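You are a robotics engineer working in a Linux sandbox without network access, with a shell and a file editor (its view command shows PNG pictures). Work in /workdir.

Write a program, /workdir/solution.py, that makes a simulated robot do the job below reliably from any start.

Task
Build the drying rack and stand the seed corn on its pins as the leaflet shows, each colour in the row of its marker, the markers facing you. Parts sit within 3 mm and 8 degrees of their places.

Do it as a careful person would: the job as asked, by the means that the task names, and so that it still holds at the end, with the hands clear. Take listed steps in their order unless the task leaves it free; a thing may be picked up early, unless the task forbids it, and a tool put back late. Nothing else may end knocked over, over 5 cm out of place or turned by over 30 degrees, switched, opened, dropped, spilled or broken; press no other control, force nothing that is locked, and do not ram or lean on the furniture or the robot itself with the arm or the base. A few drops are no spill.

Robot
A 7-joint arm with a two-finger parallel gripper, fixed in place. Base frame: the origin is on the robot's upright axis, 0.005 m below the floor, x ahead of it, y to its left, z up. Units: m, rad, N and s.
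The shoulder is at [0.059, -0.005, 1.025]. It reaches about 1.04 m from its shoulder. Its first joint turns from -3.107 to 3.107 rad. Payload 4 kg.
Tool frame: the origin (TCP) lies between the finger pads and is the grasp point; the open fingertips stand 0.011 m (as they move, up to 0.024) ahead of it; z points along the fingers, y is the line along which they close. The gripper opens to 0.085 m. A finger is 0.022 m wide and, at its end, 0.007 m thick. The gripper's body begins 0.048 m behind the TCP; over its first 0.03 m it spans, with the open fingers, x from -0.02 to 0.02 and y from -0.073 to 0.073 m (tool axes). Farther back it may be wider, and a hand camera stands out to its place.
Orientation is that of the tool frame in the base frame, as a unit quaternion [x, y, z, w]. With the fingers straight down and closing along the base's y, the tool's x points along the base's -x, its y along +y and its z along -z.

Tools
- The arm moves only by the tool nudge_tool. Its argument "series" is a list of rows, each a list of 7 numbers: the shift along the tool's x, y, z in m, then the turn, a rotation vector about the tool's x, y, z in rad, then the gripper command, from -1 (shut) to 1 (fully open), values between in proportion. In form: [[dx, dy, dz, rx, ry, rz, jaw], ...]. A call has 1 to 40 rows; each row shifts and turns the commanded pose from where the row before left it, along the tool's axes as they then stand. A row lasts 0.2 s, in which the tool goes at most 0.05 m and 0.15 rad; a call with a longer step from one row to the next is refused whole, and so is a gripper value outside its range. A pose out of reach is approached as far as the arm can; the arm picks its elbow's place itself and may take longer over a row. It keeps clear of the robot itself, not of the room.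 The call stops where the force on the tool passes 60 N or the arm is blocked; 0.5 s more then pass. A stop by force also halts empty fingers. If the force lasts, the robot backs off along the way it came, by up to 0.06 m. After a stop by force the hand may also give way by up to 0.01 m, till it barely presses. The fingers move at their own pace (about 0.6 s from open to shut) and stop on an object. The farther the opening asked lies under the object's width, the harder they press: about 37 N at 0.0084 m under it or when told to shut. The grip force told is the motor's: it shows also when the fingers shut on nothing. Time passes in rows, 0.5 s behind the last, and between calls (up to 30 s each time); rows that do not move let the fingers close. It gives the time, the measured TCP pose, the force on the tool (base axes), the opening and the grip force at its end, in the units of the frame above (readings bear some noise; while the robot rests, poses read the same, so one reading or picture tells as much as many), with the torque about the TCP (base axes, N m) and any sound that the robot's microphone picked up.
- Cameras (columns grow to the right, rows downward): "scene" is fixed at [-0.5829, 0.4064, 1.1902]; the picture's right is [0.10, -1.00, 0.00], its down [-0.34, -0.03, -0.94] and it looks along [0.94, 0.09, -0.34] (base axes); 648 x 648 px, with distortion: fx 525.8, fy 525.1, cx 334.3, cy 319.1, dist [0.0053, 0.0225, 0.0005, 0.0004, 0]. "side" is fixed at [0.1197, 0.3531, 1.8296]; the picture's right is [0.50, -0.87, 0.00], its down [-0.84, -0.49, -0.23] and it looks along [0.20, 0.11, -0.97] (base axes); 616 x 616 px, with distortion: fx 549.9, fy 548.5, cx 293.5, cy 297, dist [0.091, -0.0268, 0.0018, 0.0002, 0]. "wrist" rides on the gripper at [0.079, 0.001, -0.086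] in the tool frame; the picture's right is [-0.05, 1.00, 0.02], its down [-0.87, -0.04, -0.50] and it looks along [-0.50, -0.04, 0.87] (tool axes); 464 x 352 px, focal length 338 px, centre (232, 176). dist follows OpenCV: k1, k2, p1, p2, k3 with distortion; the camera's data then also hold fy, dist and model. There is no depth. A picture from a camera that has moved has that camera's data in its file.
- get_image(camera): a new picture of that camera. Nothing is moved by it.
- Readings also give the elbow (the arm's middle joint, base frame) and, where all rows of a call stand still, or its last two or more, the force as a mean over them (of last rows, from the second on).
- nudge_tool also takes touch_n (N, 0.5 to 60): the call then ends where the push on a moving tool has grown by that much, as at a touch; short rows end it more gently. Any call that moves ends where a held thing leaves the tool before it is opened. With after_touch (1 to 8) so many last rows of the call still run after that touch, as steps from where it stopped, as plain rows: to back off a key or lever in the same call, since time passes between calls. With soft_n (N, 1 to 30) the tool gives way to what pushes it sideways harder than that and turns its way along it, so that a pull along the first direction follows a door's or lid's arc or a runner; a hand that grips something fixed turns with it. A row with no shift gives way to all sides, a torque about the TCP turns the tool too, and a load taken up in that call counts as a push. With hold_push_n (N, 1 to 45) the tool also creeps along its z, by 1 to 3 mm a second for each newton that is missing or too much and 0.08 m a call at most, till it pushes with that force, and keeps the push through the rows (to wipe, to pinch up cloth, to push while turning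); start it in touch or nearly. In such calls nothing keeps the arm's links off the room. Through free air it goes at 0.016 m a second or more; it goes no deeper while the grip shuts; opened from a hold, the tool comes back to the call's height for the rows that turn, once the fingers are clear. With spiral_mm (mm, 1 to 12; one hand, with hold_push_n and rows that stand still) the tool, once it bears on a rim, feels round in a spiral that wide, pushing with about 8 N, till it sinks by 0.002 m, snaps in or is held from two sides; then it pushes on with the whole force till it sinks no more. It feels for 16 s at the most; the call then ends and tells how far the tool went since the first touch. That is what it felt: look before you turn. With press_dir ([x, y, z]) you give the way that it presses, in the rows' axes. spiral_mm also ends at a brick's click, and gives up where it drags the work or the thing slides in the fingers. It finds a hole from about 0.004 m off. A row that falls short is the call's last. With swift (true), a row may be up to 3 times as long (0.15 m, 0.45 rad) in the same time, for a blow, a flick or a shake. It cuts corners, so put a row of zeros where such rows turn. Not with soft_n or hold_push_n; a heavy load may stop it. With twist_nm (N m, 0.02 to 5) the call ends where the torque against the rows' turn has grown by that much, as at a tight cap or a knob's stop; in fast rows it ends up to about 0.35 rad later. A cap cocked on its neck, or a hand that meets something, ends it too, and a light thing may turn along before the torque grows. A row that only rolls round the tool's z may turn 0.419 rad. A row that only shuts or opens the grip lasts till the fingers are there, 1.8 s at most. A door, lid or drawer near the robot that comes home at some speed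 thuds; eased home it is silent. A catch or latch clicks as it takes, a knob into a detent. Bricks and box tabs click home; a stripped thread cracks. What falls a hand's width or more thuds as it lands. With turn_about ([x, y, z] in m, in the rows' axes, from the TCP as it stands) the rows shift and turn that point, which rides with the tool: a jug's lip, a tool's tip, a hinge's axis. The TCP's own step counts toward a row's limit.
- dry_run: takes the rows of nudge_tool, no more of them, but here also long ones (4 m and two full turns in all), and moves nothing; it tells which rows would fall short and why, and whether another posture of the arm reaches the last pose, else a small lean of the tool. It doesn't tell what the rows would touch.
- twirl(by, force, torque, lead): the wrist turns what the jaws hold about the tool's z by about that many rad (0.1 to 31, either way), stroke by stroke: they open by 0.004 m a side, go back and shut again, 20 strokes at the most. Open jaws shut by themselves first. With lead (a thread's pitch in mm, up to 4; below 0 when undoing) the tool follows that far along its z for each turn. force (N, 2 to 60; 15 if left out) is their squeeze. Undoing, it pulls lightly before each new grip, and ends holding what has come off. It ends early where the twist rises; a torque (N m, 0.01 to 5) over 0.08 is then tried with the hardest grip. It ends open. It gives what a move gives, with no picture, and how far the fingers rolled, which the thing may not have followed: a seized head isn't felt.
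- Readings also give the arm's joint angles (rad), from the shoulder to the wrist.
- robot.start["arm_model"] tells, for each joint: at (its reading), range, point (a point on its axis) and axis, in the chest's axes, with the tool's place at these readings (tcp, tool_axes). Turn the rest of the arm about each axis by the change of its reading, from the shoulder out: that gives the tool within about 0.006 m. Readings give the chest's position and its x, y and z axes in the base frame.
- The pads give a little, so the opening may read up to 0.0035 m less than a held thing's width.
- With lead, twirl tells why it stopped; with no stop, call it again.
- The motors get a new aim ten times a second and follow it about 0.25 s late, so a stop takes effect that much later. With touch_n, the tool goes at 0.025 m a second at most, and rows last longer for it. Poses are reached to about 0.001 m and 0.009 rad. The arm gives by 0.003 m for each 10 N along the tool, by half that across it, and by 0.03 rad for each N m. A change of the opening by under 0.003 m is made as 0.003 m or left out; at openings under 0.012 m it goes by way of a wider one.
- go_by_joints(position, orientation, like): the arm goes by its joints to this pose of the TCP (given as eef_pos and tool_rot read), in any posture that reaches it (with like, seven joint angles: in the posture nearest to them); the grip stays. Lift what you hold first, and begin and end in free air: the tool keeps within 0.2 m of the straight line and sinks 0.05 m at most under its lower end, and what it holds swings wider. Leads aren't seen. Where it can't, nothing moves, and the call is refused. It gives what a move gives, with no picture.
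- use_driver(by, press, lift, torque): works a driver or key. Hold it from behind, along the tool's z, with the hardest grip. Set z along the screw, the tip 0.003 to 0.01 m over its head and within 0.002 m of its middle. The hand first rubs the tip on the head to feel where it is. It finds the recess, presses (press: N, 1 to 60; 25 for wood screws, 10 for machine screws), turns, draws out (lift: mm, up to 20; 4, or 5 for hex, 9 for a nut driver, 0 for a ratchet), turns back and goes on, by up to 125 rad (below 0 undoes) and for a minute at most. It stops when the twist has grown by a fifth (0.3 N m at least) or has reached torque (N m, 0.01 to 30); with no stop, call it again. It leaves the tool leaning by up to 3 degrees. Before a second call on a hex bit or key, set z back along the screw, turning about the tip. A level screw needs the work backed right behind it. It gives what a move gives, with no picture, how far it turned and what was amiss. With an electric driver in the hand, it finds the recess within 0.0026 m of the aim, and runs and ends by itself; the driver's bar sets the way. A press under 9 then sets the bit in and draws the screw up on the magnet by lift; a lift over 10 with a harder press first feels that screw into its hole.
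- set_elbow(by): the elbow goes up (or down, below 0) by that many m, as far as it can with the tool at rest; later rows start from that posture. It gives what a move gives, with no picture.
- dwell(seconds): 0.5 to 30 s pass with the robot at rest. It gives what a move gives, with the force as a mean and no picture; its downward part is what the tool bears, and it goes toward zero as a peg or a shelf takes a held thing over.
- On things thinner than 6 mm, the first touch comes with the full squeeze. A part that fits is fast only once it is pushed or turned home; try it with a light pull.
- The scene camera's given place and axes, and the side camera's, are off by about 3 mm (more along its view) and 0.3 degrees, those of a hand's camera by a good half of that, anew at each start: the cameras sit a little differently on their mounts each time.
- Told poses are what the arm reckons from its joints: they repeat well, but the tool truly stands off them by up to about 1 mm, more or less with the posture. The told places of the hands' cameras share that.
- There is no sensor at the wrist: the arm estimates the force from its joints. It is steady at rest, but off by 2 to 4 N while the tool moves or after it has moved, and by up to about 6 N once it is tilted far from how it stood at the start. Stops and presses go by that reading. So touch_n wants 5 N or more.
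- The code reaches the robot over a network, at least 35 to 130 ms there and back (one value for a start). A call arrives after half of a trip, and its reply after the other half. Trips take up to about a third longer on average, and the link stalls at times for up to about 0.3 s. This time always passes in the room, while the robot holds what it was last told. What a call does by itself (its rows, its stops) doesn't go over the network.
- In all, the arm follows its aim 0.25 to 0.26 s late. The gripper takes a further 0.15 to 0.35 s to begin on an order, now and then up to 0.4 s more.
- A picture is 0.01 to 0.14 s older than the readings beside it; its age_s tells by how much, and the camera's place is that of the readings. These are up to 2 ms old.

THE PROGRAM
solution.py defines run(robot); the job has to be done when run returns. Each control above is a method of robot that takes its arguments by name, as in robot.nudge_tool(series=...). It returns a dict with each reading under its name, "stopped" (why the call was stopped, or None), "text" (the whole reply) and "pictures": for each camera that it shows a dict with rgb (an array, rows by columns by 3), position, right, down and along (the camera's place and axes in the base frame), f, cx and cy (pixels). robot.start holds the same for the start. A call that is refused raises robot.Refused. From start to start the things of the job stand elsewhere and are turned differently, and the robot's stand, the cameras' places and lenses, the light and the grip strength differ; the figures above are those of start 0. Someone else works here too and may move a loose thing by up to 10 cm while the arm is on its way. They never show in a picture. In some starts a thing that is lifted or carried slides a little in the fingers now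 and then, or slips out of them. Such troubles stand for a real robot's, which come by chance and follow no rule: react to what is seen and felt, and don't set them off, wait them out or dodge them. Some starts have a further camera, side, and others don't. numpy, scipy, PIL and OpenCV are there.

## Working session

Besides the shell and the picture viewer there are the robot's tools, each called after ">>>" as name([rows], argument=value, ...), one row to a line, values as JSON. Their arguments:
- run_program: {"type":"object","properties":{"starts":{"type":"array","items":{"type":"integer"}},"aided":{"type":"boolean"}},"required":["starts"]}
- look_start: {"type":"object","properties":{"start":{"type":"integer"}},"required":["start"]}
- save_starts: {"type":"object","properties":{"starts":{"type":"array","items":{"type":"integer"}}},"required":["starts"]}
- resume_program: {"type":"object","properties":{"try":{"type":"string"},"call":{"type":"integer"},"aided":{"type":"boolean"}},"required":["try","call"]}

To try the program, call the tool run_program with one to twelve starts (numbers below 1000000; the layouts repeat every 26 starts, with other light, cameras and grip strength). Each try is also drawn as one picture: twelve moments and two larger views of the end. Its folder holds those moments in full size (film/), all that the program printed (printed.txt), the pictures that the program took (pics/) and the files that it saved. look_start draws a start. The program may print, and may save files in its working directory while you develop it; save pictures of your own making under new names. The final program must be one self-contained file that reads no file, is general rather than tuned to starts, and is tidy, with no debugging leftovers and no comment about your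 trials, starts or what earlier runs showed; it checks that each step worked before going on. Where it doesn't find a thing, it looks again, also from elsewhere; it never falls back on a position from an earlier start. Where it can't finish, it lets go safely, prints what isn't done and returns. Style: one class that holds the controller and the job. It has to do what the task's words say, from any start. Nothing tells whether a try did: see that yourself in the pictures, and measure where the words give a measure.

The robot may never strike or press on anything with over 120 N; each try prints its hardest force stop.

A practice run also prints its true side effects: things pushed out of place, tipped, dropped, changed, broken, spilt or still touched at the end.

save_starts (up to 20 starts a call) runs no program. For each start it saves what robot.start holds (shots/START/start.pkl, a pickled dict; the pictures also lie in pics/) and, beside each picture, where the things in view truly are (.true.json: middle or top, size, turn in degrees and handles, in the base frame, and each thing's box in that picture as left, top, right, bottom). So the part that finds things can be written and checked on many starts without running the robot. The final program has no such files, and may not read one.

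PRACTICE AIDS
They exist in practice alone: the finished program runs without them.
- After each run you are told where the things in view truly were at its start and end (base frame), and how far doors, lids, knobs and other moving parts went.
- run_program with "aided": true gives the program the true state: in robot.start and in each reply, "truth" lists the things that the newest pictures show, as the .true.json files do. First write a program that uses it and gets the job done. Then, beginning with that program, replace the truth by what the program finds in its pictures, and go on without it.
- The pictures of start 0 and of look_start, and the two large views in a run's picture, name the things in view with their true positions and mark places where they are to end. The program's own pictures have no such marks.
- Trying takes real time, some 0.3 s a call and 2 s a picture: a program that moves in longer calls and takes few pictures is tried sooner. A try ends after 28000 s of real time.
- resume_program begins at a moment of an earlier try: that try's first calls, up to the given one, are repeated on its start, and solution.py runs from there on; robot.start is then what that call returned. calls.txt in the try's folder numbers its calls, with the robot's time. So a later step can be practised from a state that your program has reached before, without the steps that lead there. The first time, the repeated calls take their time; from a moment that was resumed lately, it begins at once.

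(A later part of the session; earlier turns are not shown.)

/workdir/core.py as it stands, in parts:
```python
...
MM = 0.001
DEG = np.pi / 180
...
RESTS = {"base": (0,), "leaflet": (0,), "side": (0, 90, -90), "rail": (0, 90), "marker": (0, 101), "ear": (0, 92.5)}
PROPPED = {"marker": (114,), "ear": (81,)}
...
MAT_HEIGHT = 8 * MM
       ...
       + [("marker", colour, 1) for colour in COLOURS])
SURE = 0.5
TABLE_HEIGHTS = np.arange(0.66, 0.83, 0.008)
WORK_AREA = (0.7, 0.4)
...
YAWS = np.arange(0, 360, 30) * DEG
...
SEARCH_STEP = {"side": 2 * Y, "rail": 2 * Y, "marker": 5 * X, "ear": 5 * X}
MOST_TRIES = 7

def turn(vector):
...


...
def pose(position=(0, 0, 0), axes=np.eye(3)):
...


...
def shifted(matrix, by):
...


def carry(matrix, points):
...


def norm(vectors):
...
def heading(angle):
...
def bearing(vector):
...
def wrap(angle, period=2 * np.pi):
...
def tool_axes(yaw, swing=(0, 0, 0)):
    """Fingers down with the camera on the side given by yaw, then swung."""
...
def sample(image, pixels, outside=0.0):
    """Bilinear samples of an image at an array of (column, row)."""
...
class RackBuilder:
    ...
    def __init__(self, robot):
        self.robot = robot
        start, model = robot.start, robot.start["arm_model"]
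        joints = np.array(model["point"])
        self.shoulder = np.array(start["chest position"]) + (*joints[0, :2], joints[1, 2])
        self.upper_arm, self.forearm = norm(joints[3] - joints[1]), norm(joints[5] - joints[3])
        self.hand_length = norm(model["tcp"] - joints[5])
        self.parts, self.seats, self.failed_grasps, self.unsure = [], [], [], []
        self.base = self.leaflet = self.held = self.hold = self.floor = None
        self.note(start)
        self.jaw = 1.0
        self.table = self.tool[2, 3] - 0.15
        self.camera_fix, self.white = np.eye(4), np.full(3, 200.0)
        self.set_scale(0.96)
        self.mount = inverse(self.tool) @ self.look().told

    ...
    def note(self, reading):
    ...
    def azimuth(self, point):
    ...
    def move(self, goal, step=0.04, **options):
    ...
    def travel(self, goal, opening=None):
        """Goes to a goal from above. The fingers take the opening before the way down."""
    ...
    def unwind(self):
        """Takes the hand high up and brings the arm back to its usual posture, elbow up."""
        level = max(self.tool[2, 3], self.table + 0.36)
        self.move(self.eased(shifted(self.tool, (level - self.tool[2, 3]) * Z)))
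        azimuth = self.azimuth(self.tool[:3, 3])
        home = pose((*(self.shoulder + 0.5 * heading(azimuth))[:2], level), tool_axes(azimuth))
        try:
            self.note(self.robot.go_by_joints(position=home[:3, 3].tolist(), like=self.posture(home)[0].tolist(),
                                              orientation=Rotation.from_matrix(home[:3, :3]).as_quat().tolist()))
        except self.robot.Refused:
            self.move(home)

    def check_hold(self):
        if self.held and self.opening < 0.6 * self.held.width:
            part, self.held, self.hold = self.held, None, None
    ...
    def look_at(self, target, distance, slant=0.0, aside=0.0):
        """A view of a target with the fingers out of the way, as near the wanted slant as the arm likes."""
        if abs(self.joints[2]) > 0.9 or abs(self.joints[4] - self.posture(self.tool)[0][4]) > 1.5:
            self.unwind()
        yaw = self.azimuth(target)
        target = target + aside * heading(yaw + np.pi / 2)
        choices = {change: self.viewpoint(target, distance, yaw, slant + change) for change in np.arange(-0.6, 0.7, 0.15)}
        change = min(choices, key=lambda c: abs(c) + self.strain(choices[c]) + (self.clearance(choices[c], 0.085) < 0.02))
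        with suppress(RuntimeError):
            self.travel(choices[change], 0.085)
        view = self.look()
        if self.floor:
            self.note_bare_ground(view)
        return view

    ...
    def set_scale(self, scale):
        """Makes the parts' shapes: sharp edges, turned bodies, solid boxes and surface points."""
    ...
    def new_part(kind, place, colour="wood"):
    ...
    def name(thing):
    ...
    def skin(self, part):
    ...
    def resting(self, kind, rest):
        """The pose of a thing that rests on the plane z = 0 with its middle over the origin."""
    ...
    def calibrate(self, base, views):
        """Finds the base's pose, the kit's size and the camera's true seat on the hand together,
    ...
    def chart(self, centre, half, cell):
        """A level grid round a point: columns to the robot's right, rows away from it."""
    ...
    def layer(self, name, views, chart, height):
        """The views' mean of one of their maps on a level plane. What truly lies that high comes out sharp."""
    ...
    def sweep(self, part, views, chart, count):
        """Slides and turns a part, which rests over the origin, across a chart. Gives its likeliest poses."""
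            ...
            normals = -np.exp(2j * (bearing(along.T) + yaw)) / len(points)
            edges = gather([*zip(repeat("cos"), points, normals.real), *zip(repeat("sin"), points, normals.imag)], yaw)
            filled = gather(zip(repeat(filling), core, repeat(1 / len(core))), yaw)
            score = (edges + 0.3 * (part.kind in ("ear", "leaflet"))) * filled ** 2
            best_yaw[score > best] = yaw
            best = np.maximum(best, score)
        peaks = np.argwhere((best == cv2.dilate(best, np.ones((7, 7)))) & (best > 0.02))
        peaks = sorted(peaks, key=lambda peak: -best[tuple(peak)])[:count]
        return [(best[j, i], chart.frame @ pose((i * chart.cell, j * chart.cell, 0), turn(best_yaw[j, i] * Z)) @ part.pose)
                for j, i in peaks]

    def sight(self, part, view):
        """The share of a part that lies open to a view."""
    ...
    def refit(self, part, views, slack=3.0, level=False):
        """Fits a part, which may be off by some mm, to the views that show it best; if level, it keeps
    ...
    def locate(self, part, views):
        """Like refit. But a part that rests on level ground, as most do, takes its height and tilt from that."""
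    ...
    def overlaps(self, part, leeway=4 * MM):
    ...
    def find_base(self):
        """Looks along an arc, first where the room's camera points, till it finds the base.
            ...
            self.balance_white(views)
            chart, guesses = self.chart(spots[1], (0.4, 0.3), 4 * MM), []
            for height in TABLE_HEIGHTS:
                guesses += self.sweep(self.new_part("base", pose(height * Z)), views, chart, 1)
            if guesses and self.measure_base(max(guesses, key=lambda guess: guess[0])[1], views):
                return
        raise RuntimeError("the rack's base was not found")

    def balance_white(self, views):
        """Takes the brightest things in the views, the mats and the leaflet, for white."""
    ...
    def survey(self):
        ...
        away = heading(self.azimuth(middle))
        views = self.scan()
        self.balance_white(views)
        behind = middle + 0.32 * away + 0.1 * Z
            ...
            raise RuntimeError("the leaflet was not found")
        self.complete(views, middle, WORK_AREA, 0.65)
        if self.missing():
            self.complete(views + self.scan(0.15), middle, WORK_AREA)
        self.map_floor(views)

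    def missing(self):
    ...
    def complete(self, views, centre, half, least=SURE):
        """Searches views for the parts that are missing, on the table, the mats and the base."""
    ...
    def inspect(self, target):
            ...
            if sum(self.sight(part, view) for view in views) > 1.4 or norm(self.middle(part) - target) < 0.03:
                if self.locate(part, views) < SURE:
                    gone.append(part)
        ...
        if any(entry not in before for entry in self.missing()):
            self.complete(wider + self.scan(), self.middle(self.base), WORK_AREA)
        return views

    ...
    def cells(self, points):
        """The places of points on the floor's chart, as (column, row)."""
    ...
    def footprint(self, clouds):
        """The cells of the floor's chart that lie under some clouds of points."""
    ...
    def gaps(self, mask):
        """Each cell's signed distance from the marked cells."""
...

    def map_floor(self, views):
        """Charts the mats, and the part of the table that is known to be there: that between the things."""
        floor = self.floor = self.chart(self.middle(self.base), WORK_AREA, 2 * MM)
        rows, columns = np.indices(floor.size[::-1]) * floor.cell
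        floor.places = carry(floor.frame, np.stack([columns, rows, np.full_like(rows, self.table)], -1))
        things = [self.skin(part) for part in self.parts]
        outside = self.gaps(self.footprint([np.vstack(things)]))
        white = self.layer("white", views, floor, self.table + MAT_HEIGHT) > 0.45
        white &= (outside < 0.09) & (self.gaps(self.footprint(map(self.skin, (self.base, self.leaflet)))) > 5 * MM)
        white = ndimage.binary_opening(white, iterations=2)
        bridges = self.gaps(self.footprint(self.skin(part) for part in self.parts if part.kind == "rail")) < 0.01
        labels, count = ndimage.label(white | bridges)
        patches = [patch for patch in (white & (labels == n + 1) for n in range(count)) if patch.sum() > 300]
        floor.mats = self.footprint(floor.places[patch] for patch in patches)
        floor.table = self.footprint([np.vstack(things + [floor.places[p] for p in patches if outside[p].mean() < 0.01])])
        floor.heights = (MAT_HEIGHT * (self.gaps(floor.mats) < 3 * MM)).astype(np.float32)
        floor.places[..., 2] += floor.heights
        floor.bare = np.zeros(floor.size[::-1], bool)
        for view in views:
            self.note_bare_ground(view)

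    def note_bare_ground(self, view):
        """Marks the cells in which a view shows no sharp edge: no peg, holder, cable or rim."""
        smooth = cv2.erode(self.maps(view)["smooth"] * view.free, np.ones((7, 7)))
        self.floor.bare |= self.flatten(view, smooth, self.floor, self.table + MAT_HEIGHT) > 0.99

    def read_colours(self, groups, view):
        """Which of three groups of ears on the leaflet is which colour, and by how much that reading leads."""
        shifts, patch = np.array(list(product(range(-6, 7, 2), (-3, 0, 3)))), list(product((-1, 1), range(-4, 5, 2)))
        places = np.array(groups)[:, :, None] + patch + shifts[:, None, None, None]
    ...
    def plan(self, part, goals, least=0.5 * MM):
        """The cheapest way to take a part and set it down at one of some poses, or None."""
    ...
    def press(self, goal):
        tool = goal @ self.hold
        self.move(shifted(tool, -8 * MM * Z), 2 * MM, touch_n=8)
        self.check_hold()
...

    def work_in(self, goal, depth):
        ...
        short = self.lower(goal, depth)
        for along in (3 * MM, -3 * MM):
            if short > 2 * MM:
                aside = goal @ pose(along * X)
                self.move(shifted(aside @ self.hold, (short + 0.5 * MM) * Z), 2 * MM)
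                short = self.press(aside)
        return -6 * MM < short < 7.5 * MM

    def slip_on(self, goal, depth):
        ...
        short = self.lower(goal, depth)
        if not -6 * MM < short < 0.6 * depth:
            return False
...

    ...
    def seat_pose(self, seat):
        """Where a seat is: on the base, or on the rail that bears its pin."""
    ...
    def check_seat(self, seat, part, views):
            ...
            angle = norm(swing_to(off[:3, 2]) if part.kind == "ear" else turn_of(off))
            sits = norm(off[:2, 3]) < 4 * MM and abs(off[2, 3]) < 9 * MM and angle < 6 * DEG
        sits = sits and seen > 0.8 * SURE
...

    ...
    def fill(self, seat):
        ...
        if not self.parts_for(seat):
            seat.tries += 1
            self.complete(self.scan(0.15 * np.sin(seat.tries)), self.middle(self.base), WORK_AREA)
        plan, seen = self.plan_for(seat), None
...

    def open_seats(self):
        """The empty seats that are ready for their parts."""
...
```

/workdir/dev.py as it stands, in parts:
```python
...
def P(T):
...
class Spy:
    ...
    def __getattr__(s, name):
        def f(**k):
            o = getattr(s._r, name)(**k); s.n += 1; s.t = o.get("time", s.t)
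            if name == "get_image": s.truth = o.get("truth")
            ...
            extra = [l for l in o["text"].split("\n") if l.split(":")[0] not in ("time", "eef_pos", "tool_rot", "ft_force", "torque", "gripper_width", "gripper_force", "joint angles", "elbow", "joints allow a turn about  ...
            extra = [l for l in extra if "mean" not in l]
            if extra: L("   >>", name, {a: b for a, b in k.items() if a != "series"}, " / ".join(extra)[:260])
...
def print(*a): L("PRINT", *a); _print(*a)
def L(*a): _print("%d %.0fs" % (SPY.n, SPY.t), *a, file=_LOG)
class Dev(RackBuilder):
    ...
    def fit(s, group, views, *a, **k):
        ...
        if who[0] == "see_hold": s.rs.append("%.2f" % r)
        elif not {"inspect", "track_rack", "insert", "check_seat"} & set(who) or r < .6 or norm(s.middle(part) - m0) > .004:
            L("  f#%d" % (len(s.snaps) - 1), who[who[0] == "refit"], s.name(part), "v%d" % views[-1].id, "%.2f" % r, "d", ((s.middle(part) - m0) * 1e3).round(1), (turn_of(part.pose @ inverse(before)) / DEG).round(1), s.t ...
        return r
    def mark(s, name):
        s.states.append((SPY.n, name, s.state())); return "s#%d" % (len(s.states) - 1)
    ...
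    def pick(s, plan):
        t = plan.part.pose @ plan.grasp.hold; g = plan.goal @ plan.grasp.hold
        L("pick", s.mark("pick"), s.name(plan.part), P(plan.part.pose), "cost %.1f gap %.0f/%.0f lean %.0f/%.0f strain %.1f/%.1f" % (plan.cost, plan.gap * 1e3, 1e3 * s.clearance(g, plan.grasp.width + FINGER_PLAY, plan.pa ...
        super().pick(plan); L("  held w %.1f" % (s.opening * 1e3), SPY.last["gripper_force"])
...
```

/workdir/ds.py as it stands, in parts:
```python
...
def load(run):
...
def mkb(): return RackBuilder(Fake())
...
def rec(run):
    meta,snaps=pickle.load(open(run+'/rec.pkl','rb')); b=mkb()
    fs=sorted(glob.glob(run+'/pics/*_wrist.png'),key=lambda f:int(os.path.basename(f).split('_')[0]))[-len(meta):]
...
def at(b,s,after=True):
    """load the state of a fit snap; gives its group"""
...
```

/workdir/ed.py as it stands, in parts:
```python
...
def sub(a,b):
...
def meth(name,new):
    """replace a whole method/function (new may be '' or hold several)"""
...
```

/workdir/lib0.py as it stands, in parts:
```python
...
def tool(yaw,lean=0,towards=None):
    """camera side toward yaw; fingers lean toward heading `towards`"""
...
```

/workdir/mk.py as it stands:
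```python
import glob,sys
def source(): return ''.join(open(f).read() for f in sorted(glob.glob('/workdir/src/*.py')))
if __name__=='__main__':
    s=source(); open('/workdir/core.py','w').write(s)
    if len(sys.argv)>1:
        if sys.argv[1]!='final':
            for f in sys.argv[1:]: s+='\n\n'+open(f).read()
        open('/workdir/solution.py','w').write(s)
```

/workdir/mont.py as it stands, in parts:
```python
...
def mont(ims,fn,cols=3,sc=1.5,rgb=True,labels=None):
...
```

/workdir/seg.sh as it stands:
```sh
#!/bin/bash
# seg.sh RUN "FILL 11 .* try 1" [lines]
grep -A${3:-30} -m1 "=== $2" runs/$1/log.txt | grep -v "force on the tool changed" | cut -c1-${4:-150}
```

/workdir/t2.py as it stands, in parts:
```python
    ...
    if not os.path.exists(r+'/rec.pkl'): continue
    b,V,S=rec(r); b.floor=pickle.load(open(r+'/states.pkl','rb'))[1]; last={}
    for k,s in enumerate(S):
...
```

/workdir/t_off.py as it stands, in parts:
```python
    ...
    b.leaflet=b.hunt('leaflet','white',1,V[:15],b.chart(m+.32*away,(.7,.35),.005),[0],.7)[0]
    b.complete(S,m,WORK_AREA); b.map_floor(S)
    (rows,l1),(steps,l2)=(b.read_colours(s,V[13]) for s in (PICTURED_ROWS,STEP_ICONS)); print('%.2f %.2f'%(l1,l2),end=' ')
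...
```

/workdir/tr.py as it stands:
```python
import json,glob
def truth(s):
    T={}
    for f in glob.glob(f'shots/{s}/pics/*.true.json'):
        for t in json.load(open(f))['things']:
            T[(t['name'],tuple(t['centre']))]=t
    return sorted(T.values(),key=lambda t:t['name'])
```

View /workdir/v/a.png

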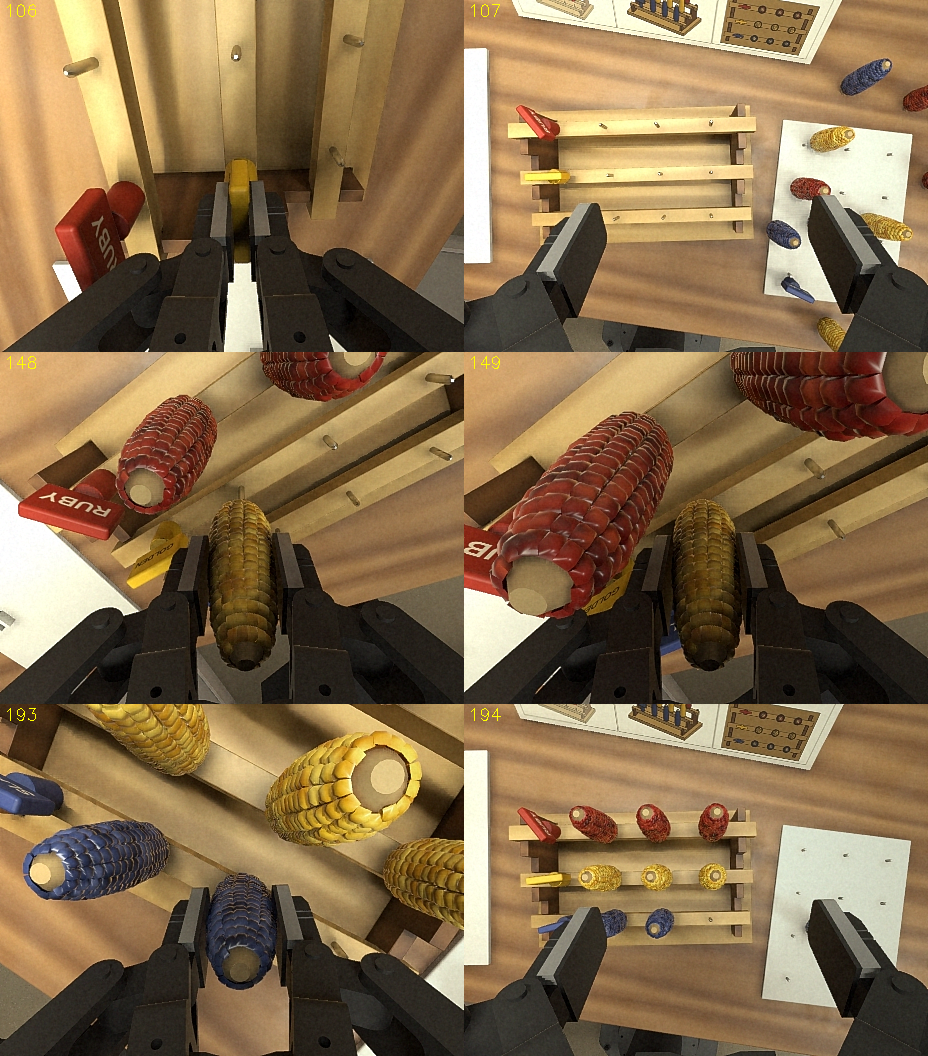

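```bash
cd /workdir && export OMP_NUM_THREADS=1 && ./seg.sh 011_start38 "FILL 5 .* try 1" 75 150 | grep -v "seat \|UNWIND" | head -40; ./seg.sh 011_start42 "FILL 0 .* try 1" 40 170 | grep -v "UNWIND"; ./seg.sh 011_start44 "FILL 1 .* try 1" 12 170;  ./seg.sh 011_start47 "FILL 0 .* try 1" 13 170; ./seg.sh 011_start40 "FILL 0 .* try 1" 15 170; ./seg.sh 011_start44 "FILL 12 .* try 1" 9 170
```

```text
311 493s === FILL 5 blue marker try 1 s#22
343 530s hunt s#23 marker blue 1 v101-114 [] MISSING
343 530s PRINT Trying again: no blue marker is within reach.
348 540s === FILL 5 blue marker try 3 s#24
377 573s hunt s#25 marker blue 1 v117-130 [] MISSING
377 573s PRINT Trying again: no blue marker is within reach.
382 586s === FILL 5 blue marker try 5 s#26
414 624s hunt s#27 marker blue 1 v133-146 ['0.61'] 
422 638s   f#91 inspect blue marker v147 0.60 d [ 1.6 -2.1 -4.3] [ 4.2  0.6 -1.3] 
422 638s   f#92 inspect blue marker v147 0.59 d [-0.5  0.5 -0.3] [-0.  -0.  -1.4] 
422 638s pick s#28 blue marker [822.0 -109.0 729.5 | yaw 14.03 tilt 0.01] cost 0.7 gap 40/10 lean 20/20 strain 0.0/0.0 [-5.  0. 55.]
426 644s   f#93 pick blue marker v150 0.34 d [-0.6 -0.9  0.1] [ 0.  -0.  -1.1] 
427 645s PRINT Trying again: the blue marker is no longer where it was.
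435 654s   f#94 inspect blue marker v151 0.56 d [ 0.9  0.2 -2.7] [ 1.1 -1.8  0.5] 
435 654s   f#95 inspect blue marker v151 0.58 d [-0.5 -0.2 -0.3] [ 0.  -0.  -0.5] 
443 671s === FILL 5 blue marker try 7 s#29
451 684s   f#100 inspect blue marker v156 0.60 d [ 0.5  0.3 -4.2] [ 1.1 -1.1  0.4] 
451 684s   f#101 inspect blue marker v156 0.57 d [-0.4  0.  -0.2] [ 0.  -0.  -0.5] 
451 684s pick s#30 blue marker [822.5 -108.8 729.6 | yaw 13.86 tilt 0.02] cost 0.7 gap 40/10 lean 20/20 strain 0.0/0.0 [-5.  0. 55.]
455 690s   f#102 pick blue marker v159 0.38 d [-2.  -1.2  0.1] [-0. -0. -1.] 
460 696s PRINT Trying again: the fingers did not get hold of the blue marker.
465 707s === FILL 6 yellow marker try 1 s#31
473 717s pick s#32 yellow marker [445.3 84.1 737.9 | yaw 78.27 tilt 0.04] cost 0.9 gap 7/19 lean 0/0 strain 0.0/0.0 [ 0.  0. 49.]
477 722s   f#119 pick yellow marker v165 0.87 d [-0.3 -0.   0.2] [-0.  -0.   0.1] TRUE[-1.  -0.2 -0.6] t0
482 730s   held w 40.3 34.6
485 735s   hold f#120 v166 0.86 0.88 0.88 foot [ 0.4  0.  -0.5] rot 0.4 TRUE[-0.6  0.  -1.1] t0 -> TRUE[-0.4  0.  -1.6] t0
488 741s   lower short 0.1 xy [ 0.  -0.2] F [-0.2, 0.6, 1.3] 
489 741s   hold f#125 v167 0.85 0.87 0.89 foot [0.2 0.  0.5] rot 0.4 TRUE[-0.8 -0.2 -1.1] t0 -> TRUE[-0.7 -0.2 -0.6] t0
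497 752s === FILL 7 red marker try 1 s#33
504 762s pick s#34 red marker [572.5 136.9 738.0 | yaw 17.59 tilt 0.03] cost 0.0 gap 8/9 lean 0/0 strain 0.0/0.0 [ 0.  0. 52.]
508 768s   f#146 pick red marker v173 0.90 d [-0.3 -0.1 -0. ] [ 0.  -0.   0.7] TRUE[-0.8  0.1 -0.7] t0
513 775s   held w 7.5 33.8
516 780s   hold f#147 v174 0.76 0.84 0.85 foot [ 0.9  0.  -1.9] rot 0.6 TRUE[-1.  -0.3  4.3] t1 -> TRUE[-0.4 -0.3  2.4] t1
519 786s   lower short 3.6 xy [-0.3 -0.6] F [0.2, 0.3, 0.8] JAM
520 786s   hold f#152 v175 0.79 0.82 0.83 foot [-0.5 -0.   0.8] rot 0.5 TRUE[-0.3 -0.4 -2.1] t1 -> TRUE[-0.6 -0.4 -1.3] t1
528 798s === FILL 8 blue ear try 1 s#35
536 810s pick s#36 blue ear [486.0 176.6 738.1 | yaw -42.54 tilt 0.02] cost 0.0 gap 11/21 lean 0/0 strain 0.0/0.0 [ 0.  0. 56.]
540 816s   f#171 pick blue ear v181 0.81 d [ 0.3  0.2 -0.1] [-0.  0.  0.] 
545 826s   held w 29.9 34.0
547 829s   hold f#172 v182 0.82 0.84 0.87 foot [-0.1 -0.   0.2] rot 0.1  -> 
134 218s === FILL 0 side try 1 s#11
142 229s pick s#12 side [-10.0 732.3 753.0 | yaw -133.90 tilt 0.08] cost 2.3 gap 4/29 lean 10/10 strain 0.2/0.6 [42.  0. 69.]
146 238s   f#30 pick side v50 0.83 d [ 0.1 -0.4 -0.4] [ 0.1 -0.  -0.1] TRUE[1.4 0.2 0.8] t0
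151 246s   held w 9.2 43.4
154 253s   hold f#31 v51 0.92 0.92 0.92 foot [-0.3 -0.1  0.3] rot 0.2 TRUE[0.1 1.2 0.7] t0 -> TRUE[-0.   1.2  1. ] t0
157 258s   lower short 6.8 xy [-0.1 -0. ] F [-1.4, -3.3, -1.2] JAM
159 260s   lower short 9.0 xy [0.6 0.4] F [0.5, -2.7, 2.6] JAM
161 264s   lower short 1.8 xy [-0.   0.2] F [-1.4, -1.0, -0.7] 
169 275s   seat side NOT SEATED [-5.3 -0.5 2.5 | yaw 0.05 tilt 3.47] f#36 v53 0.88
169 275s === FILL 0 side try 2 s#13
177 283s   seat side NOT SEATED [-5.3 0.1 4.6 | yaw 0.16 tilt 3.63] f#48 v56 0.88
177 283s pick s#14 side [394.9 494.0 757.0 | yaw 70.25 tilt 3.63] cost 0.0 gap 23/19 lean 4/0 strain 0.0/0.0 [ 5.  0. 52.]
181 289s   f#49 pick side v57 0.87 d [ 0.8 -0.2  0.1] [-0.   0.  -0.3] TRUE[-0.2  1.1  0.2] t3
186 298s   held w 9.2 42.8
189 300s   hold f#50 v58 0.90 0.90 0.89 foot [-0.1  0.1 -0.7] rot 0.1 TRUE[0.3 1.6 0.9] t1 -> TRUE[0.3 1.7 0.2] t1
192 305s   lower short -0.7 xy [0.1 0.6] F [1.7, -1.8, 0.9] 
200 316s   seat side ok [0.7 -0.8 -1.0 | yaw -0.24 tilt 0.09] f#55 v60 0.87
200 316s === FILL 1 side try 1 s#15
208 328s pick s#16 side [-38.9 760.5 753.3 | yaw -133.88 tilt 0.07] cost 1.2 gap 40/33 lean 20/20 strain 0.3/0.4 [44. -0. 68.]
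212 335s   f#62 pick side v64 0.88 d [ 0.1 -0.2 -0.7] [ 0.1  0.1 -0.2] TRUE[-1.1  0.1  0.7] t0
217 343s   held w 9.2 42.9
220 347s   hold f#63 v65 0.87 0.88 0.88 foot [ 0.4 -0.2 -0.5] rot 0.2 TRUE[-1.   1.4  0.2] t0 -> TRUE[-0.8  1.2 -0.3] t0
223 353s   lower short -0.9 xy [-0.6  0.5] F [1.0, 0.0, -0.3] 
231 363s   seat side NOT SEATED [0.3 0.8 -1.7 | yaw -179.88 tilt 0.40] f#68 v67 0.86
231 363s === FILL 1 side try 2 s#17
238 370s   f#70 inspect side v69 0.76 d [ 0.1  0.3 -4.3] [-0.2 -0.1 -0.3] TRUE[-0.   0.7  6.3] t0
238 370s   f#78 check_seat side v70 0.87 d [-0.  -0.3 -5.4] [ 0.3 -0.1  0.3] TRUE[-0.3  0.7  0.9] t0
238 370s   seat side NOT SEATED [0.5 0.2 -0.2 | yaw -179.74 tilt 0.25] f#78 v70 0.87
238 370s pick s#18 side [159.4 585.8 752.7 | yaw -109.70 tilt 0.25] cost 0.6 gap 19/19 lean 0/0 strain 0.0/0.8 [ 5.  0. 52.]
242 376s   f#79 pick side v71 0.86 d [0.3 0.4 0.3] [ 0.1  0.2 -0.2] TRUE[0.  0.5 1.2] t0
247 385s   held w 9.2 42.8
250 392s   hold f#80 v72 0.89 0.90 0.90 foot [-0.5 -0.1 -0.7] rot 0.3 TRUE[ 0.6 -0.8  1.6] t1 -> TRUE[ 0.3 -1.   0.9] t1
253 397s   lower short -0.4 xy [-0.   0.1] F [-0.4, -0.6, 0.7] 
264 421s   seat side ok [0.4 0.4 -1.9 | yaw 0.13 tilt 0.35] f#85 v74 0.86
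223 340s === FILL 1 side try 1 s#14
231 350s pick s#15 side [165.6 771.4 751.3 | yaw -147.18 tilt 0.11] cost 1.4 gap 40/33 lean 20/20 strain 0.5/0.4 [44. -0. 68.]
235 356s   f#52 pick side v81 0.85 d [-0.7 -0.  -0.8] [ 0.  -0.1  0. ] TRUE[-0.4 -0.5 -1.3] t0
240 364s   held w 9.3 33.3
243 368s   hold f#53 v82 0.86 0.86 0.84 foot [-0.6 -0.1  0.4] rot 0.3 TRUE[ 0.   0.6 -1.4] t0 -> TRUE[-0.4  0.4 -1. ] t0
246 374s   lower short 5.1 xy [-0.   0.5] F [-2.3, -1.2, 0.6] JAM
248 377s   lower short 0.6 xy [0.9 1.6] F [-1.7, 3.3, 0.0] 
256 387s   seat side NOT SEATED [0.2 0.3 -2.0 | yaw -179.95 tilt 0.45] f#58 v84 0.78
256 387s === FILL 1 side try 2 s#16
263 394s   f#60 inspect side v85 0.58 d [-0.8  1.2 -1.5] [-0.1 -0.1 -0.1] TRUE[0.3 1.1 7.4] t0
263 394s   f#66 check_seat side v87 0.77 d [ 0.8 -1.2 -8.4] [-0.3 -0.2  0.1] TRUE[-0.5 -0.1 -0.9] t0
108 180s === FILL 0 side try 1 s#10
116 190s pick s#11 side [551.0 565.0 745.5 | yaw -173.77 tilt 0.10] cost 2.6 gap 4/35 lean 10/10 strain 0.3/0.7 [42.  0. 69.]
120 199s   f#27 pick side v46 0.82 d [-0.3  0.5 -0.3] [ 0.  -0.1  0. ] TRUE[ 0.3 -0.4 -1.1] t0
125 207s   held w 9.7 30.7
128 214s   hold f#28 v47 0.84 0.84 0.89 foot [ 0.  -0.   0.7] rot 0.2 TRUE[ 0.2  0.1 -0.1] t1 -> TRUE[0.2 0.1 0.6] t1
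131 218s   lower short 7.0 xy [ 0.  -0.4] F [-1.5, -1.0, -0.8] JAM
133 221s   lower short 9.0 xy [-0.3  0.4] F [-2.6, -0.8, 0.4] JAM
135 224s   lower short 7.5 xy [0.6 0.6] F [-1.2, -2.7, 0.3] JAM
143 235s   f#33 check_seat side v49 0.87 d [ 3.   0.5 -7.6] [-0.1  0.3  0.2] TRUE[ 0.3 -0.2 -0.7] t0
143 235s   seat side ok [0.2 -0.4 -0.2 | yaw -0.09 tilt 0.23] f#33 v49 0.87
143 235s === FILL 1 side try 1 s#12
61 132s === FILL 0 side try 1 s#9
69 143s pick s#10 side [35.7 640.5 748.9 | yaw -116.97 tilt 0.10] cost 0.6 gap 7/18 lean 10/10 strain 0.6/0.0 [ 2.  0. 53.]
73 154s   f#13 pick side v31 0.88 d [-0.   0.3 -0.2] [ 0. -0. -0.] TRUE[ 0.3 -0.2 -0.2] t0
78 164s   held w 9.5 44.5
81 171s   hold f#14 v32 0.86 0.88 0.86 foot [-2.  -0.  -5.8] rot 3.4 TRUE[-1.1  0.2  9. ] t3 -> TRUE[-0.6  0.3  3.1] t3
84 176s   lower short 9.8 xy [-0.3 -0. ] F [-1.4, -1.0, 0.4] JAM
86 178s   lower short 11.6 xy [-0.7 -0.8] F [-1.4, -2.3, 2.1] JAM
88 181s   lower short 10.2 xy [1.1 0.9] F [0.3, -0.8, -1.6] JAM
90 183s   hold f#18 v33 0.86 0.90 0.89 foot [ 0.6  0.1 -4.1] rot 0.4 TRUE[-1.3  0.6  2.9] t0 -> TRUE[-0.7  0.4 -1.2] t0
93 189s   lower short -1.2 xy [-0.5 -0.2] F [-1.3, -1.3, 0.4] 
99 198s UNWIND [ 0.01  0.28 -1.05  1.73  0.34  0.84 -0.09] look_at
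104 206s   seat side ok [-0.1 -0.2 -0.4 | yaw 0.05 tilt 0.21] f#23 v35 0.89
597 942s === FILL 12 yellow ear try 1 s#38
605 952s   f#241 inspect red ear v169 0.84 d [-1.4 -1.5 -6.5] [-0.4 -0.6 -0. ] TRUE[-2.4 -0.8 -6.2] t0
605 952s   f#245 inspect yellow ear v169 0.76 d [ 2.4 -2.7 -4.4] [ 0.   1.6 -0. ] TRUE[-0.  -3.6 -4.9] t0
605 952s pick s#39 yellow ear [623.0 382.9 744.2 | yaw -30.18 tilt 0.05] cost 0.4 gap 27/6 lean 10/10 strain 0.0/0.0 [-1. -2. 55.]
609 958s   f#247 pick yellow ear v172 0.76 d [-1.2  1.3  0.4] [ 0.  -0.1  0. ] TRUE[-0.9  0.8 -7. ] t0
614 967s   held w 29.6 33.3
617 973s   hold f#248 v173 0.77 0.83 0.81 foot [-0.7  0.1  0.8] rot 0.6 TRUE[-1.3  0.5 -7.3] t0 -> TRUE[-1.5  0.6 -6.6] t0
620 979s   lower short -5.1 xy [0.3 0.3] F [1.3, -2.8, 4.9] 
621 979s   hold f#253 v174 0.65 0.82 0.82 foot [ 0.3  0.8 -4.3] rot 0.6 TRUE[-1.4  0.6 -1.4] t0 -> TRUE[-1.4  1.  -5.7] t0
629 992s   seat yellow ear ok [-1.0 0.5 -1.4 | yaw 74.63 tilt 0.17] f#257 v176 0.82
```

```bash
cd /workdir && export OMP_NUM_THREADS=1 && cat > t1.py <<'E'
from ds import *
from tr import truth
R=[]
for s in range(26):
    T=truth(s); T=list(T.values()) if isinstance(T,dict) else T
    B=[t for t in T if 'base' in t['name']][0]; sh=np.array([.059,-.005,0]); a0=bearing(B['centre']-sh)
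    for t in T:
        if any(k in t['name'] for k in('ear','marker','side','rail','base')): d=t['centre']-sh; e=(np.subtract(t['centre'],B['centre']))@turn(a0*Z); R.append((norm(d[:2]),wrap(bearing(d)-a0),e[0],e[1],bearing(d)))
R=np.array(R); print(np.percentile(R,(0,1,5,95,99,100),axis=0))
ims=[];A={}
for r in sorted(glob.glob('runs/01[01]_*')):
    if not os.path.exists(r+'/states.pkl'): continue
    st,fl=pickle.load(open(r+'/states.pkl','rb'))
    if not fl: continue
    im=np.dstack([fl.mats*200,fl.table*120,fl.bare*160]).astype('u1')[::-1]; ims.append(cv2.resize(im,None,fx=.5,fy=.5))
    if '011' in r:
      meta,S=pickle.load(open(r+'/rec.pkl','rb')); b=mkb(); last={}
      for k,s in enumerate(S):
        if 'inspect' in s['who']: last[s['group'][0]]=k
        if 'pick' in s['who']: p=at(b,s)[0]; A.setdefault(b.name(p),[]).append((S[last[s['group'][0]]]['r'],s['r']))
for k,a in A.items(): print(k,np.sort(np.array(a),0)[:5].T.tolist().__repr__()[:0],np.sort(np.array(a),0)[:5].T.ravel())
mont(ims,'v/a.png',5,1)
E
python3 t1.py
```

```text
[[ 0.33 -1.07 -0.32 -0.49 -0.42]
 [ 0.36 -0.89 -0.29 -0.46 -0.24]
 [ 0.41 -0.81 -0.23 -0.42  0.02]
 [ 0.76  0.56  0.13  0.37  1.65]
 [ 0.8   0.64  0.17  0.41  1.74]
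 [ 0.86  0.69  0.21  0.43  1.79]]
side  [0.58 0.76 0.79 0.79 0.81 0.78 0.82 0.83 0.83 0.84]
rail  [0.85 0.86 0.86 0.87 0.87 0.83 0.85 0.85 0.86 0.87]
blue marker  [0.57 0.59 0.84 0.85 0.85 0.34 0.38 0.82 0.83 0.83]
yellow marker  [0.82 0.86 0.87 0.87 0.88 0.83 0.83 0.85 0.86 0.87]
red marker  [0.6  0.83 0.85 0.85 0.87 0.57 0.76 0.83 0.85 0.85]
blue ear  [0.86 0.87 0.87 0.88 0.88 0.68 0.7  0.71 0.76 0.76]
yellow ear  [0.71 0.75 0.79 0.8  0.82 0.7  0.76 0.76 0.8  0.83]
red ear  [0.76 0.82 0.88 0.89 0.89 0.77 0.8  0.82 0.82 0.83]
```

View /workdir/v/a.png

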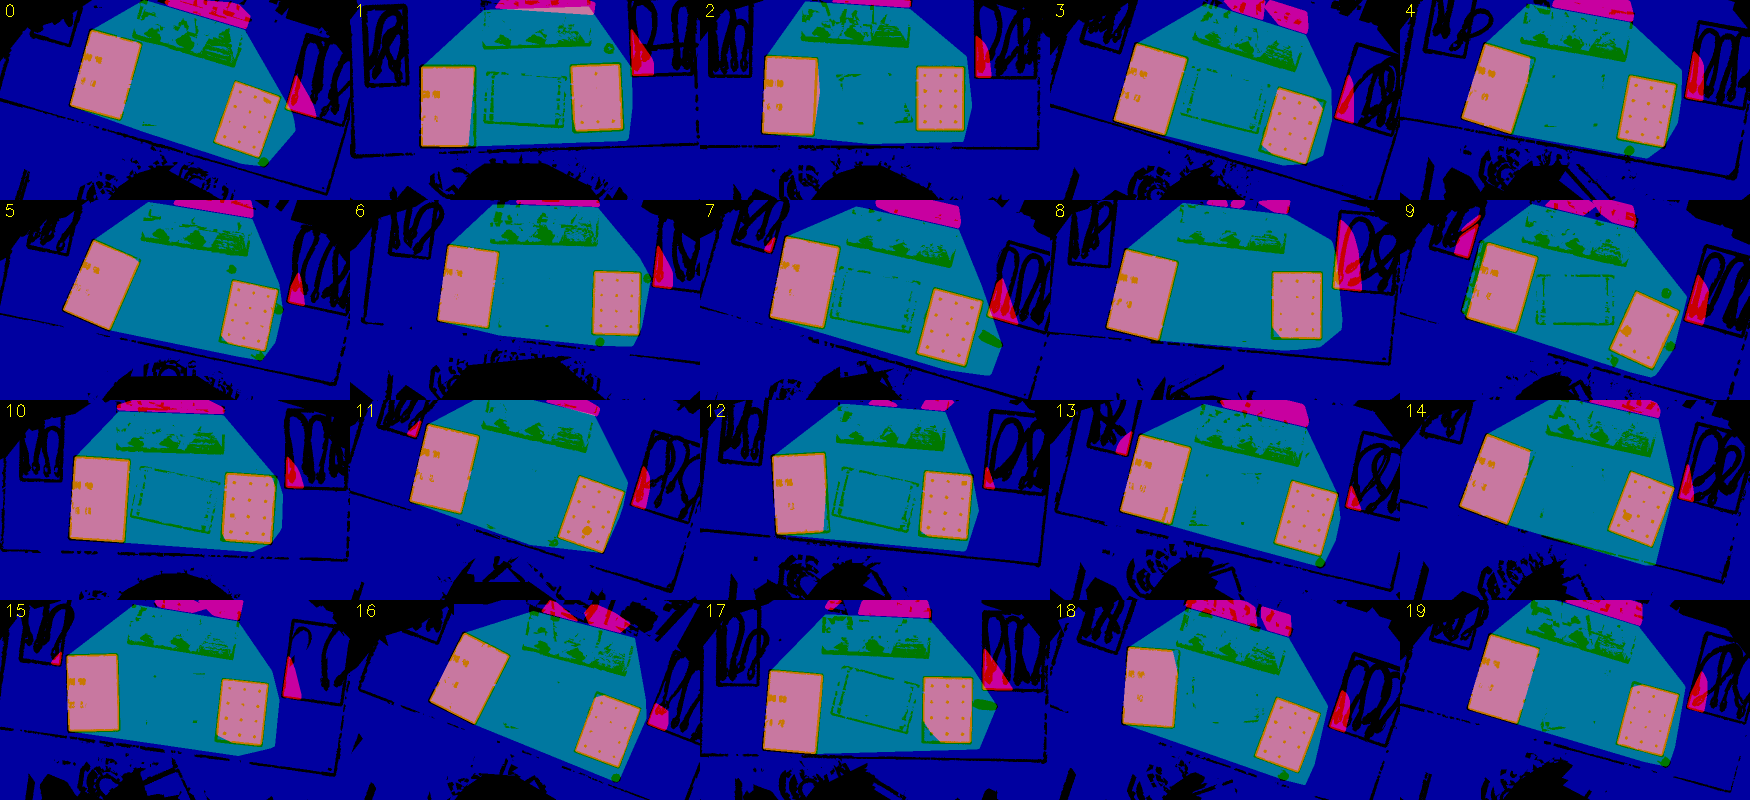

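```bash
cd /workdir && export OMP_NUM_THREADS=1 && cat > t1.py <<'E'
from ds import *
import time
b,V,S=rec('runs/011_start39')
for I in ([1,2,3],[1,2,3,4]):
  for sc in (.93,.96,.99):
    b.camera_fix=np.eye(4); b.set_scale(sc); W=[V[i] for i in I]; b.balance_white(W); t0=time.time()
    ch=b.chart(np.array([.35,.4,0]),(.4,.3),.004); G=[g for h in TABLE_HEIGHTS for g in b.sweep(b.new_part('base',pose(h*Z)),W,ch,1)]
    print(I,sc,' '.join('%d:%d'%(g[1][2,3]*1e3,g[0]*100) for g in G),'%.1f'%(time.time()-t0))
    for g in sorted(G,key=lambda g:-g[0])[:6]:
        b.camera_fix=np.eye(4); b.set_scale(sc); p=b.new_part('base',g[1]); r=b.calibrate(p,W); print('  %d>%d %.2f'%(g[1][2,3]*1e3,p.pose[2,3]*1e3,r),end='')
    print()
E
python3 t1.py
```

```text
[1, 2, 3] 0.93 660:12 668:12 676:12 684:13 692:13 700:14 708:15 716:16 724:17 732:17 740:19 748:20 756:19 764:17 772:16 780:16 788:15 796:16 804:15 812:13 820:13 828:12 6.3
  748>750 0.89  756>750 0.89  740>750 0.89  732>750 0.89  764>750 0.89  724>750 0.89
[1, 2, 3] 0.96 660:16 668:17 676:17 684:18 692:18 700:17 708:17 716:17 724:16 732:16 740:16 748:15 756:14 764:13 772:11 780:11 788:11 796:10 804:9 812:9 820:9 828:9 6.5
  692>748 0.89  684>738 0.80  700>750 0.89  676>731 0.76  716>750 0.89  708>749 0.89
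[1, 2, 3] 0.99 659:12 667:12 675:13 683:13 692:13 700:13 708:14 716:15 724:16 732:15 740:14 748:14 756:13 764:13 772:12 780:12 788:11 796:11 804:11 812:10 820:10 828:9 6.7
  724>750 0.89  716>749 0.89  732>734 0.60  708>750 0.89  740>750 0.89  748>749 0.89
[1, 2, 3, 4] 0.93 660:11 668:11 676:11 684:12 692:13 700:14 708:15 716:16 724:18 732:19 740:23 748:27 756:25 764:21 772:20 780:17 788:15 796:15 804:15 812:14 820:12 828:10 6.1
  748>748 0.89  756>748 0.90  740>748 0.90  764>748 0.90  772>748 0.90  732>748 0.90
[1, 2, 3, 4] 0.96 660:14 668:14 676:15 684:18 692:18 700:18 708:18 716:19 724:19 732:22 740:23 748:20 756:17 764:15 772:15 780:13 788:12 796:11 804:10 812:10 820:9 828:10 6.4
  740>748 0.90  732>748 0.90  748>748 0.90  724>748 0.90  716>748 0.89  692>724 0.66
[1, 2, 3, 4] 0.99 659:11 667:12 676:13 684:14 692:14 700:15 708:17 716:20 724:19 732:18 740:18 748:17 756:16 764:15 772:15 780:13 788:12 796:11 804:11 812:11 820:10 828:9 6.8
  716>748 0.90  724>748 0.90  732>731 0.59  740>748 0.89  748>748 0.90  708>748 0.90
```

```bash
cd /workdir && export OMP_NUM_THREADS=1 && cat > e.py <<'E'
from ed import *
sub("TABLE_HEIGHTS = np.arange(0.66, 0.83, 0.008)","TABLE_HEIGHTS = np.arange(0.66, 0.83, 0.016)")
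sub("SURE = 0.5\n","USUAL_SCALE = 0.96\nSURE, VERY_SURE = 0.5, 0.72\n")
sub("self.set_scale(0.96)","self.set_scale(USUAL_SCALE)")
sub('''            chart, guesses = self.chart(spots[1], (0.4, 0.3), 4 * MM), []
            for height in TABLE_HEIGHTS:
                guesses += self.sweep(self.new_part("base", pose(height * Z)), views, chart, 1)
            if guesses and self.measure_base(max(guesses, key=lambda guess: guess[0])[1], views):
                return
''','''            chart = self.chart(spots[1], (0.4, 0.3), 4 * MM)
            guesses = [place for height in TABLE_HEIGHTS
                       for place in self.sweep(self.new_part("base", pose(height * Z)), views, chart, 1)]
            if guesses and self.measure_base(max(guesses, key=lambda place: self.try_base(place, views)[0]), views):
                return
''')
meth('measure_base','''
    def try_base(self, place, views):
        """Fits the base afresh from a guess. Gives the views' support and the base."""
        self.uncalibrate()
        base = self.new_part("base", place)
        return self.calibrate(base, views), base

    def measure_base(self, place, views):
        """Measures a guessed base from close by. False if it is none."""
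        support, base = self.try_base(place, views)
        if support > 0.65:
            self.table, middle = base.pose[2, 3], self.middle(base)
            views = [self.look_at(middle, 0.4)]
            for height, roll in ((0.22, -2.2), (0.16, -0.8), (0.22, 0.8), (0.16, 2.2)):
                views.append(self.look_from(pose(middle + height * Z, tool_axes(self.azimuth(middle) + roll))))
            self.fit([base], views, (8, 8, 1), (0.01, 0.01, 2))
            if self.calibrate(base, views) > 0.7:
                self.base, self.table, self.parts = base, base.pose[2, 3], [base]
                return True
        self.uncalibrate()
        return False

    def uncalibrate(self):
        self.camera_fix, self.table = np.eye(4), TABLE_HEIGHTS.max()
        self.set_scale(USUAL_SCALE)
''')
sub('''        self.table = self.tool[2, 3] - 0.15
        self.camera_fix, self.white = np.eye(4), np.full(3, 200.0)
        self.set_scale(USUAL_SCALE)
''','''        self.white = np.full(3, 200.0)
        self.uncalibrate()
''')
sub('''        with suppress(RuntimeError):
            self.travel(choices[change], 0.085)
''','''        return self.look_from(choices[change])

    def look_from(self, tool):
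        """A view with open fingers from a tool pose, or from as near to it as the arm gets."""
        with suppress(RuntimeError):
            self.travel(tool, 0.085)
''')
sub('''        return [(best[j, i], chart.frame @ pose((i * chart.cell, j * chart.cell, 0), turn(best_yaw[j, i] * Z)) @ part.pose)
''','''        return [chart.frame @ pose((i * chart.cell, j * chart.cell, 0), turn(best_yaw[j, i] * Z)) @ part.pose
''')
meth('hunt','''
    def hunt(self, kind, colour, count, views, chart, grounds, least):
        """Searches views for so many more parts of a kind and colour, and adds those that it is sure of."""
        guesses = []
        for rest, ground in product(RESTS[kind] + PROPPED.get(kind, ()), grounds):
            model = self.new_part(kind, shifted(self.resting(kind, rest), (self.table + ground) * Z), colour)
            places = (self.new_part(kind, place, colour) for place in self.sweep(model, views, chart, 40))
            guesses += [part for part in places if not self.overlaps(part, 12 * MM)][:3 + 3 * count]
        guesses += [self.new_part(kind, self.seat_pose(seat) @ pose(axes=turn(yaw / 2 * Z)), colour)
                    for seat in self.open_seats() if seat.kind == kind for yaw in (YAWS if kind == "marker" else [0])]
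        scores = [self.refit(part, views) * min(1, 0.6 + 0.2 * sum(self.sight(part, view) for view in views))
                  for part in guesses]
        found = []
        for score, part in sorted(zip(scores, guesses), key=lambda pair: -pair[0]):
            if len(found) < count and score > max(least, self.proof_needed(part)) and not self.overlaps(part):
                found.append(part)
                self.parts.append(part)
        return found

    def proof_needed(self, part):
        """Among things that are no part of the job, a likeness has to be closer."""
        foreign = self.floor and sample(self.floor.foreign, self.cells(self.middle(part))) > 0.5
        return VERY_SURE if foreign else SURE
''')
meth('scan','''
    def scan(self, reaches=(0.42, 0.6, 0.78), count=6):
        """Views of the whole work area, from arcs round the shoulder; each time from other places."""
        middle = self.azimuth(self.middle(self.base)) - 0.15 * np.sin(2 * self.scans)
        self.scans += 1
        angles = middle + np.linspace(-0.9, 0.8, count)
        return [self.look_at(np.append((self.shoulder + reach * heading(angle))[:2], self.table), 0.45)
                for arc, reach in enumerate(reaches) for angle in angles[::(-1) ** arc]]
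''')
sub("views = self.scan()\n        self.balance","views = self.scan((0.52, 0.75), 7)\n        self.balance")
sub('''        self.complete(views, middle, WORK_AREA, 0.65)
        if self.missing():
            self.complete(views + self.scan(0.15), middle, WORK_AREA)
        self.map_floor(views)
''','''        self.complete(views, middle, WORK_AREA, VERY_SURE)
        self.map_floor(views)
        if self.missing():
            views = self.scan()
            self.complete(views, middle, WORK_AREA, 0.6)
            self.map_floor(views)
''')
sub("self.scan(0.15 * np.sin(seat.tries))","self.scan()")
sub("self.complete(wider + self.scan(),","self.complete(self.scan(),")
sub("self.jaw = 1.0\n","self.jaw, self.scans = 1.0, 0\n")
sub("if self.locate(part, views) < SURE:","if self.locate(part, views) < self.proof_needed(part):")
meth('map_floor','''
    def map_floor(self, views):
        """Charts the job's mats, those of other things, and the table as far as it lies between the parts."""
        floor = self.floor = self.chart(self.middle(self.base), WORK_AREA, 2 * MM)
        rows, columns = np.indices(floor.size[::-1]) * floor.cell
        floor.places = carry(floor.frame, np.stack([columns, rows, np.full_like(rows, self.table)], -1))
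        things = [self.skin(part) for part in self.parts]
        outside = self.gaps(self.footprint([np.vstack(things)]))
        white = self.layer("white", views, floor, self.table + MAT_HEIGHT) > 0.45
        white &= self.gaps(self.footprint(map(self.skin, (self.base, self.leaflet)))) > 5 * MM
        white = ndimage.binary_opening(white, iterations=2)
        bridges = self.gaps(self.footprint(self.skin(part) for part in self.parts if part.kind == "rail")) < 0.01
        labels, count = ndimage.label(white & (outside < 0.09) | bridges)
        own, others = [], []
        for patch in (white & (labels == number + 1) for number in range(count)):
            if patch.sum() > 1500 and outside[patch].mean() < 0.01:
                square = cv2.boxPoints(cv2.minAreaRect(floor.places[patch][:, :2].astype(np.float32)))
                own.append(np.pad(square, ((0, 0), (0, 1))))
            elif patch.sum() > 300:
                others.append(floor.places[patch])
        floor.mats, floor.table = self.footprint(own + others), self.footprint([np.vstack(things + own)])
        beyond = self.gaps(floor.table) > 0.01
        floor.foreign = (beyond & (self.gaps(white & beyond) < 0.03)).astype(np.float32)
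        floor.heights = (MAT_HEIGHT * (self.gaps(floor.mats) < 3 * MM)).astype(np.float32)
        floor.places[..., 2] += floor.heights
        floor.bare = np.zeros(floor.size[::-1], bool)
        for view in views:
            self.note_bare_ground(view)
''')
sub("""        except self.robot.Refused:
            self.move(home)
""","""        except self.robot.Refused:
            with suppress(self.robot.Refused):
                self.note(self.robot.set_elbow(by=0.3))
            self.move(home)
""")
sub("self.move(shifted(tool, -8 * MM * Z), 2 * MM, touch_n=8)","self.move(shifted(tool, -12 * MM * Z), 2 * MM, touch_n=8)")
sub("return -6 * MM < short < 7.5 * MM","return -10 * MM < short < 7.5 * MM")
sub("if not -6 * MM < short <","if not -10 * MM < short <")
sub('''        for along in (3 * MM, -3 * MM):
            if short > 2 * MM:
                aside = goal @ pose(along * X)
''','''        for way in (X, -X):
            if short > 2.6 * MM:
                aside = goal @ pose(EASING[self.held.kind] * way)
''')
sub("MOST_TRIES = 7","EASING = {\"side\": 6 * MM, \"rail\": 2.5 * MM}\nMOST_TRIES = 12")
sub("            seat.tries += 1\n            self.complete","            seat.tries += 2\n            self.complete")
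sub("and angle < 6 * DEG","and angle < 5 * DEG")
E
python3 e.py; python3 - <<'E'
s=open('/workdir/dev.py').read()
s=s.replace('''            o = getattr(s._r, name)(**k); s.n''','''            try: o = getattr(s._r, name)(**k)
            except s.Refused as e: L("REFUSED", name, str(e)[:200]); raise
            s.n''')
s=s.replace('''    def mark(s, name):''','''    def refit(s, part, *a, **k):
        part.score = super().refit(part, *a, **k); return part.score
    def mark(s, name):''')
s=s.replace('''P(plan.part.pose), "cost''','''P(plan.part.pose), "sure %.2f" % plan.part.score, "cost''')
s=s.replace('{"inspect", "track_rack",','{"inspect", "drag_base", "track_rack",').replace('''if "mean" not in l]''','''if "mean" not in l and "force on the tool changed" not in l]''')
open('/workdir/dev.py','w').write(s)
E
python3 mk.py dev.py; grep -c . runs/011_start39/calls.txt; head -5 runs/011_start39/calls.txt; sed -i 's/b.complete(S,m,WORK_AREA)/b.complete(S,m,WORK_AREA,.72)/' t_off.py; (python3 t_off.py 0 > v/o0 & python3 t_off.py 1 > v/o1; wait); cat v/o0 v/o1
```

```text
85
1 0.1 s get_image
2 3.2 s nudge_tool
3 5.0 s nudge_tool
4 10.2 s nudge_tool
5 11.8 s nudge_tool
0.74 0.51 0.10 0.12 Traceback (most recent call last):
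  File "/workdir/t_off.py", line 9, in <module>
    print(r[-2:],''.join(c[0] for c in rows+steps),b.missing(),' '.join('%d%s'%(p.score*100,'' if p.pose[2,2]>.9 else 'L') for p in b.parts[1:]),'%.0fs'%(time.time()-t0),flush=True)
                                                               ~~~~~~~~^^^^^^^^^^^^^^^^^^^^^^^^^^^^^^^^^^^^^^^^^^^^^^^^^^^^^^^^^^^^^^^^^^^^^^^^^
  File "/workdir/t_off.py", line 9, in <genexpr>
    print(r[-2:],''.join(c[0] for c in rows+steps),b.missing(),' '.join('%d%s'%(p.score*100,'' if p.pose[2,2]>.9 else 'L') for p in b.parts[1:]),'%.0fs'%(time.time()-t0),flush=True)
                                                                                ^^^^^^^
AttributeError: 'types.SimpleNamespace' object has no attribute 'score'
Traceback (most recent call last):
  File "/workdir/t_off.py", line 9, in <module>
    print(r[-2:],''.join(c[0] for c in rows+steps),b.missing(),' '.join('%d%s'%(p.score*100,'' if p.pose[2,2]>.9 else 'L') for p in b.parts[1:]),'%.0fs'%(time.time()-t0),flush=True)
                                                               ~~~~~~~~^^^^^^^^^^^^^^^^^^^^^^^^^^^^^^^^^^^^^^^^^^^^^^^^^^^^^^^^^^^^^^^^^^^^^^^^^
  File "/workdir/t_off.py", line 9, in <genexpr>
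    print(r[-2:],''.join(c[0] for c in rows+steps),b.missing(),' '.join('%d%s'%(p.score*100,'' if p.pose[2,2]>.9 else 'L') for p in b.parts[1:]),'%.0fs'%(time.time()-t0),flush=True)
                                                                                ^^^^^^^
AttributeError: 'types.SimpleNamespace' object has no attribute 'score'
```

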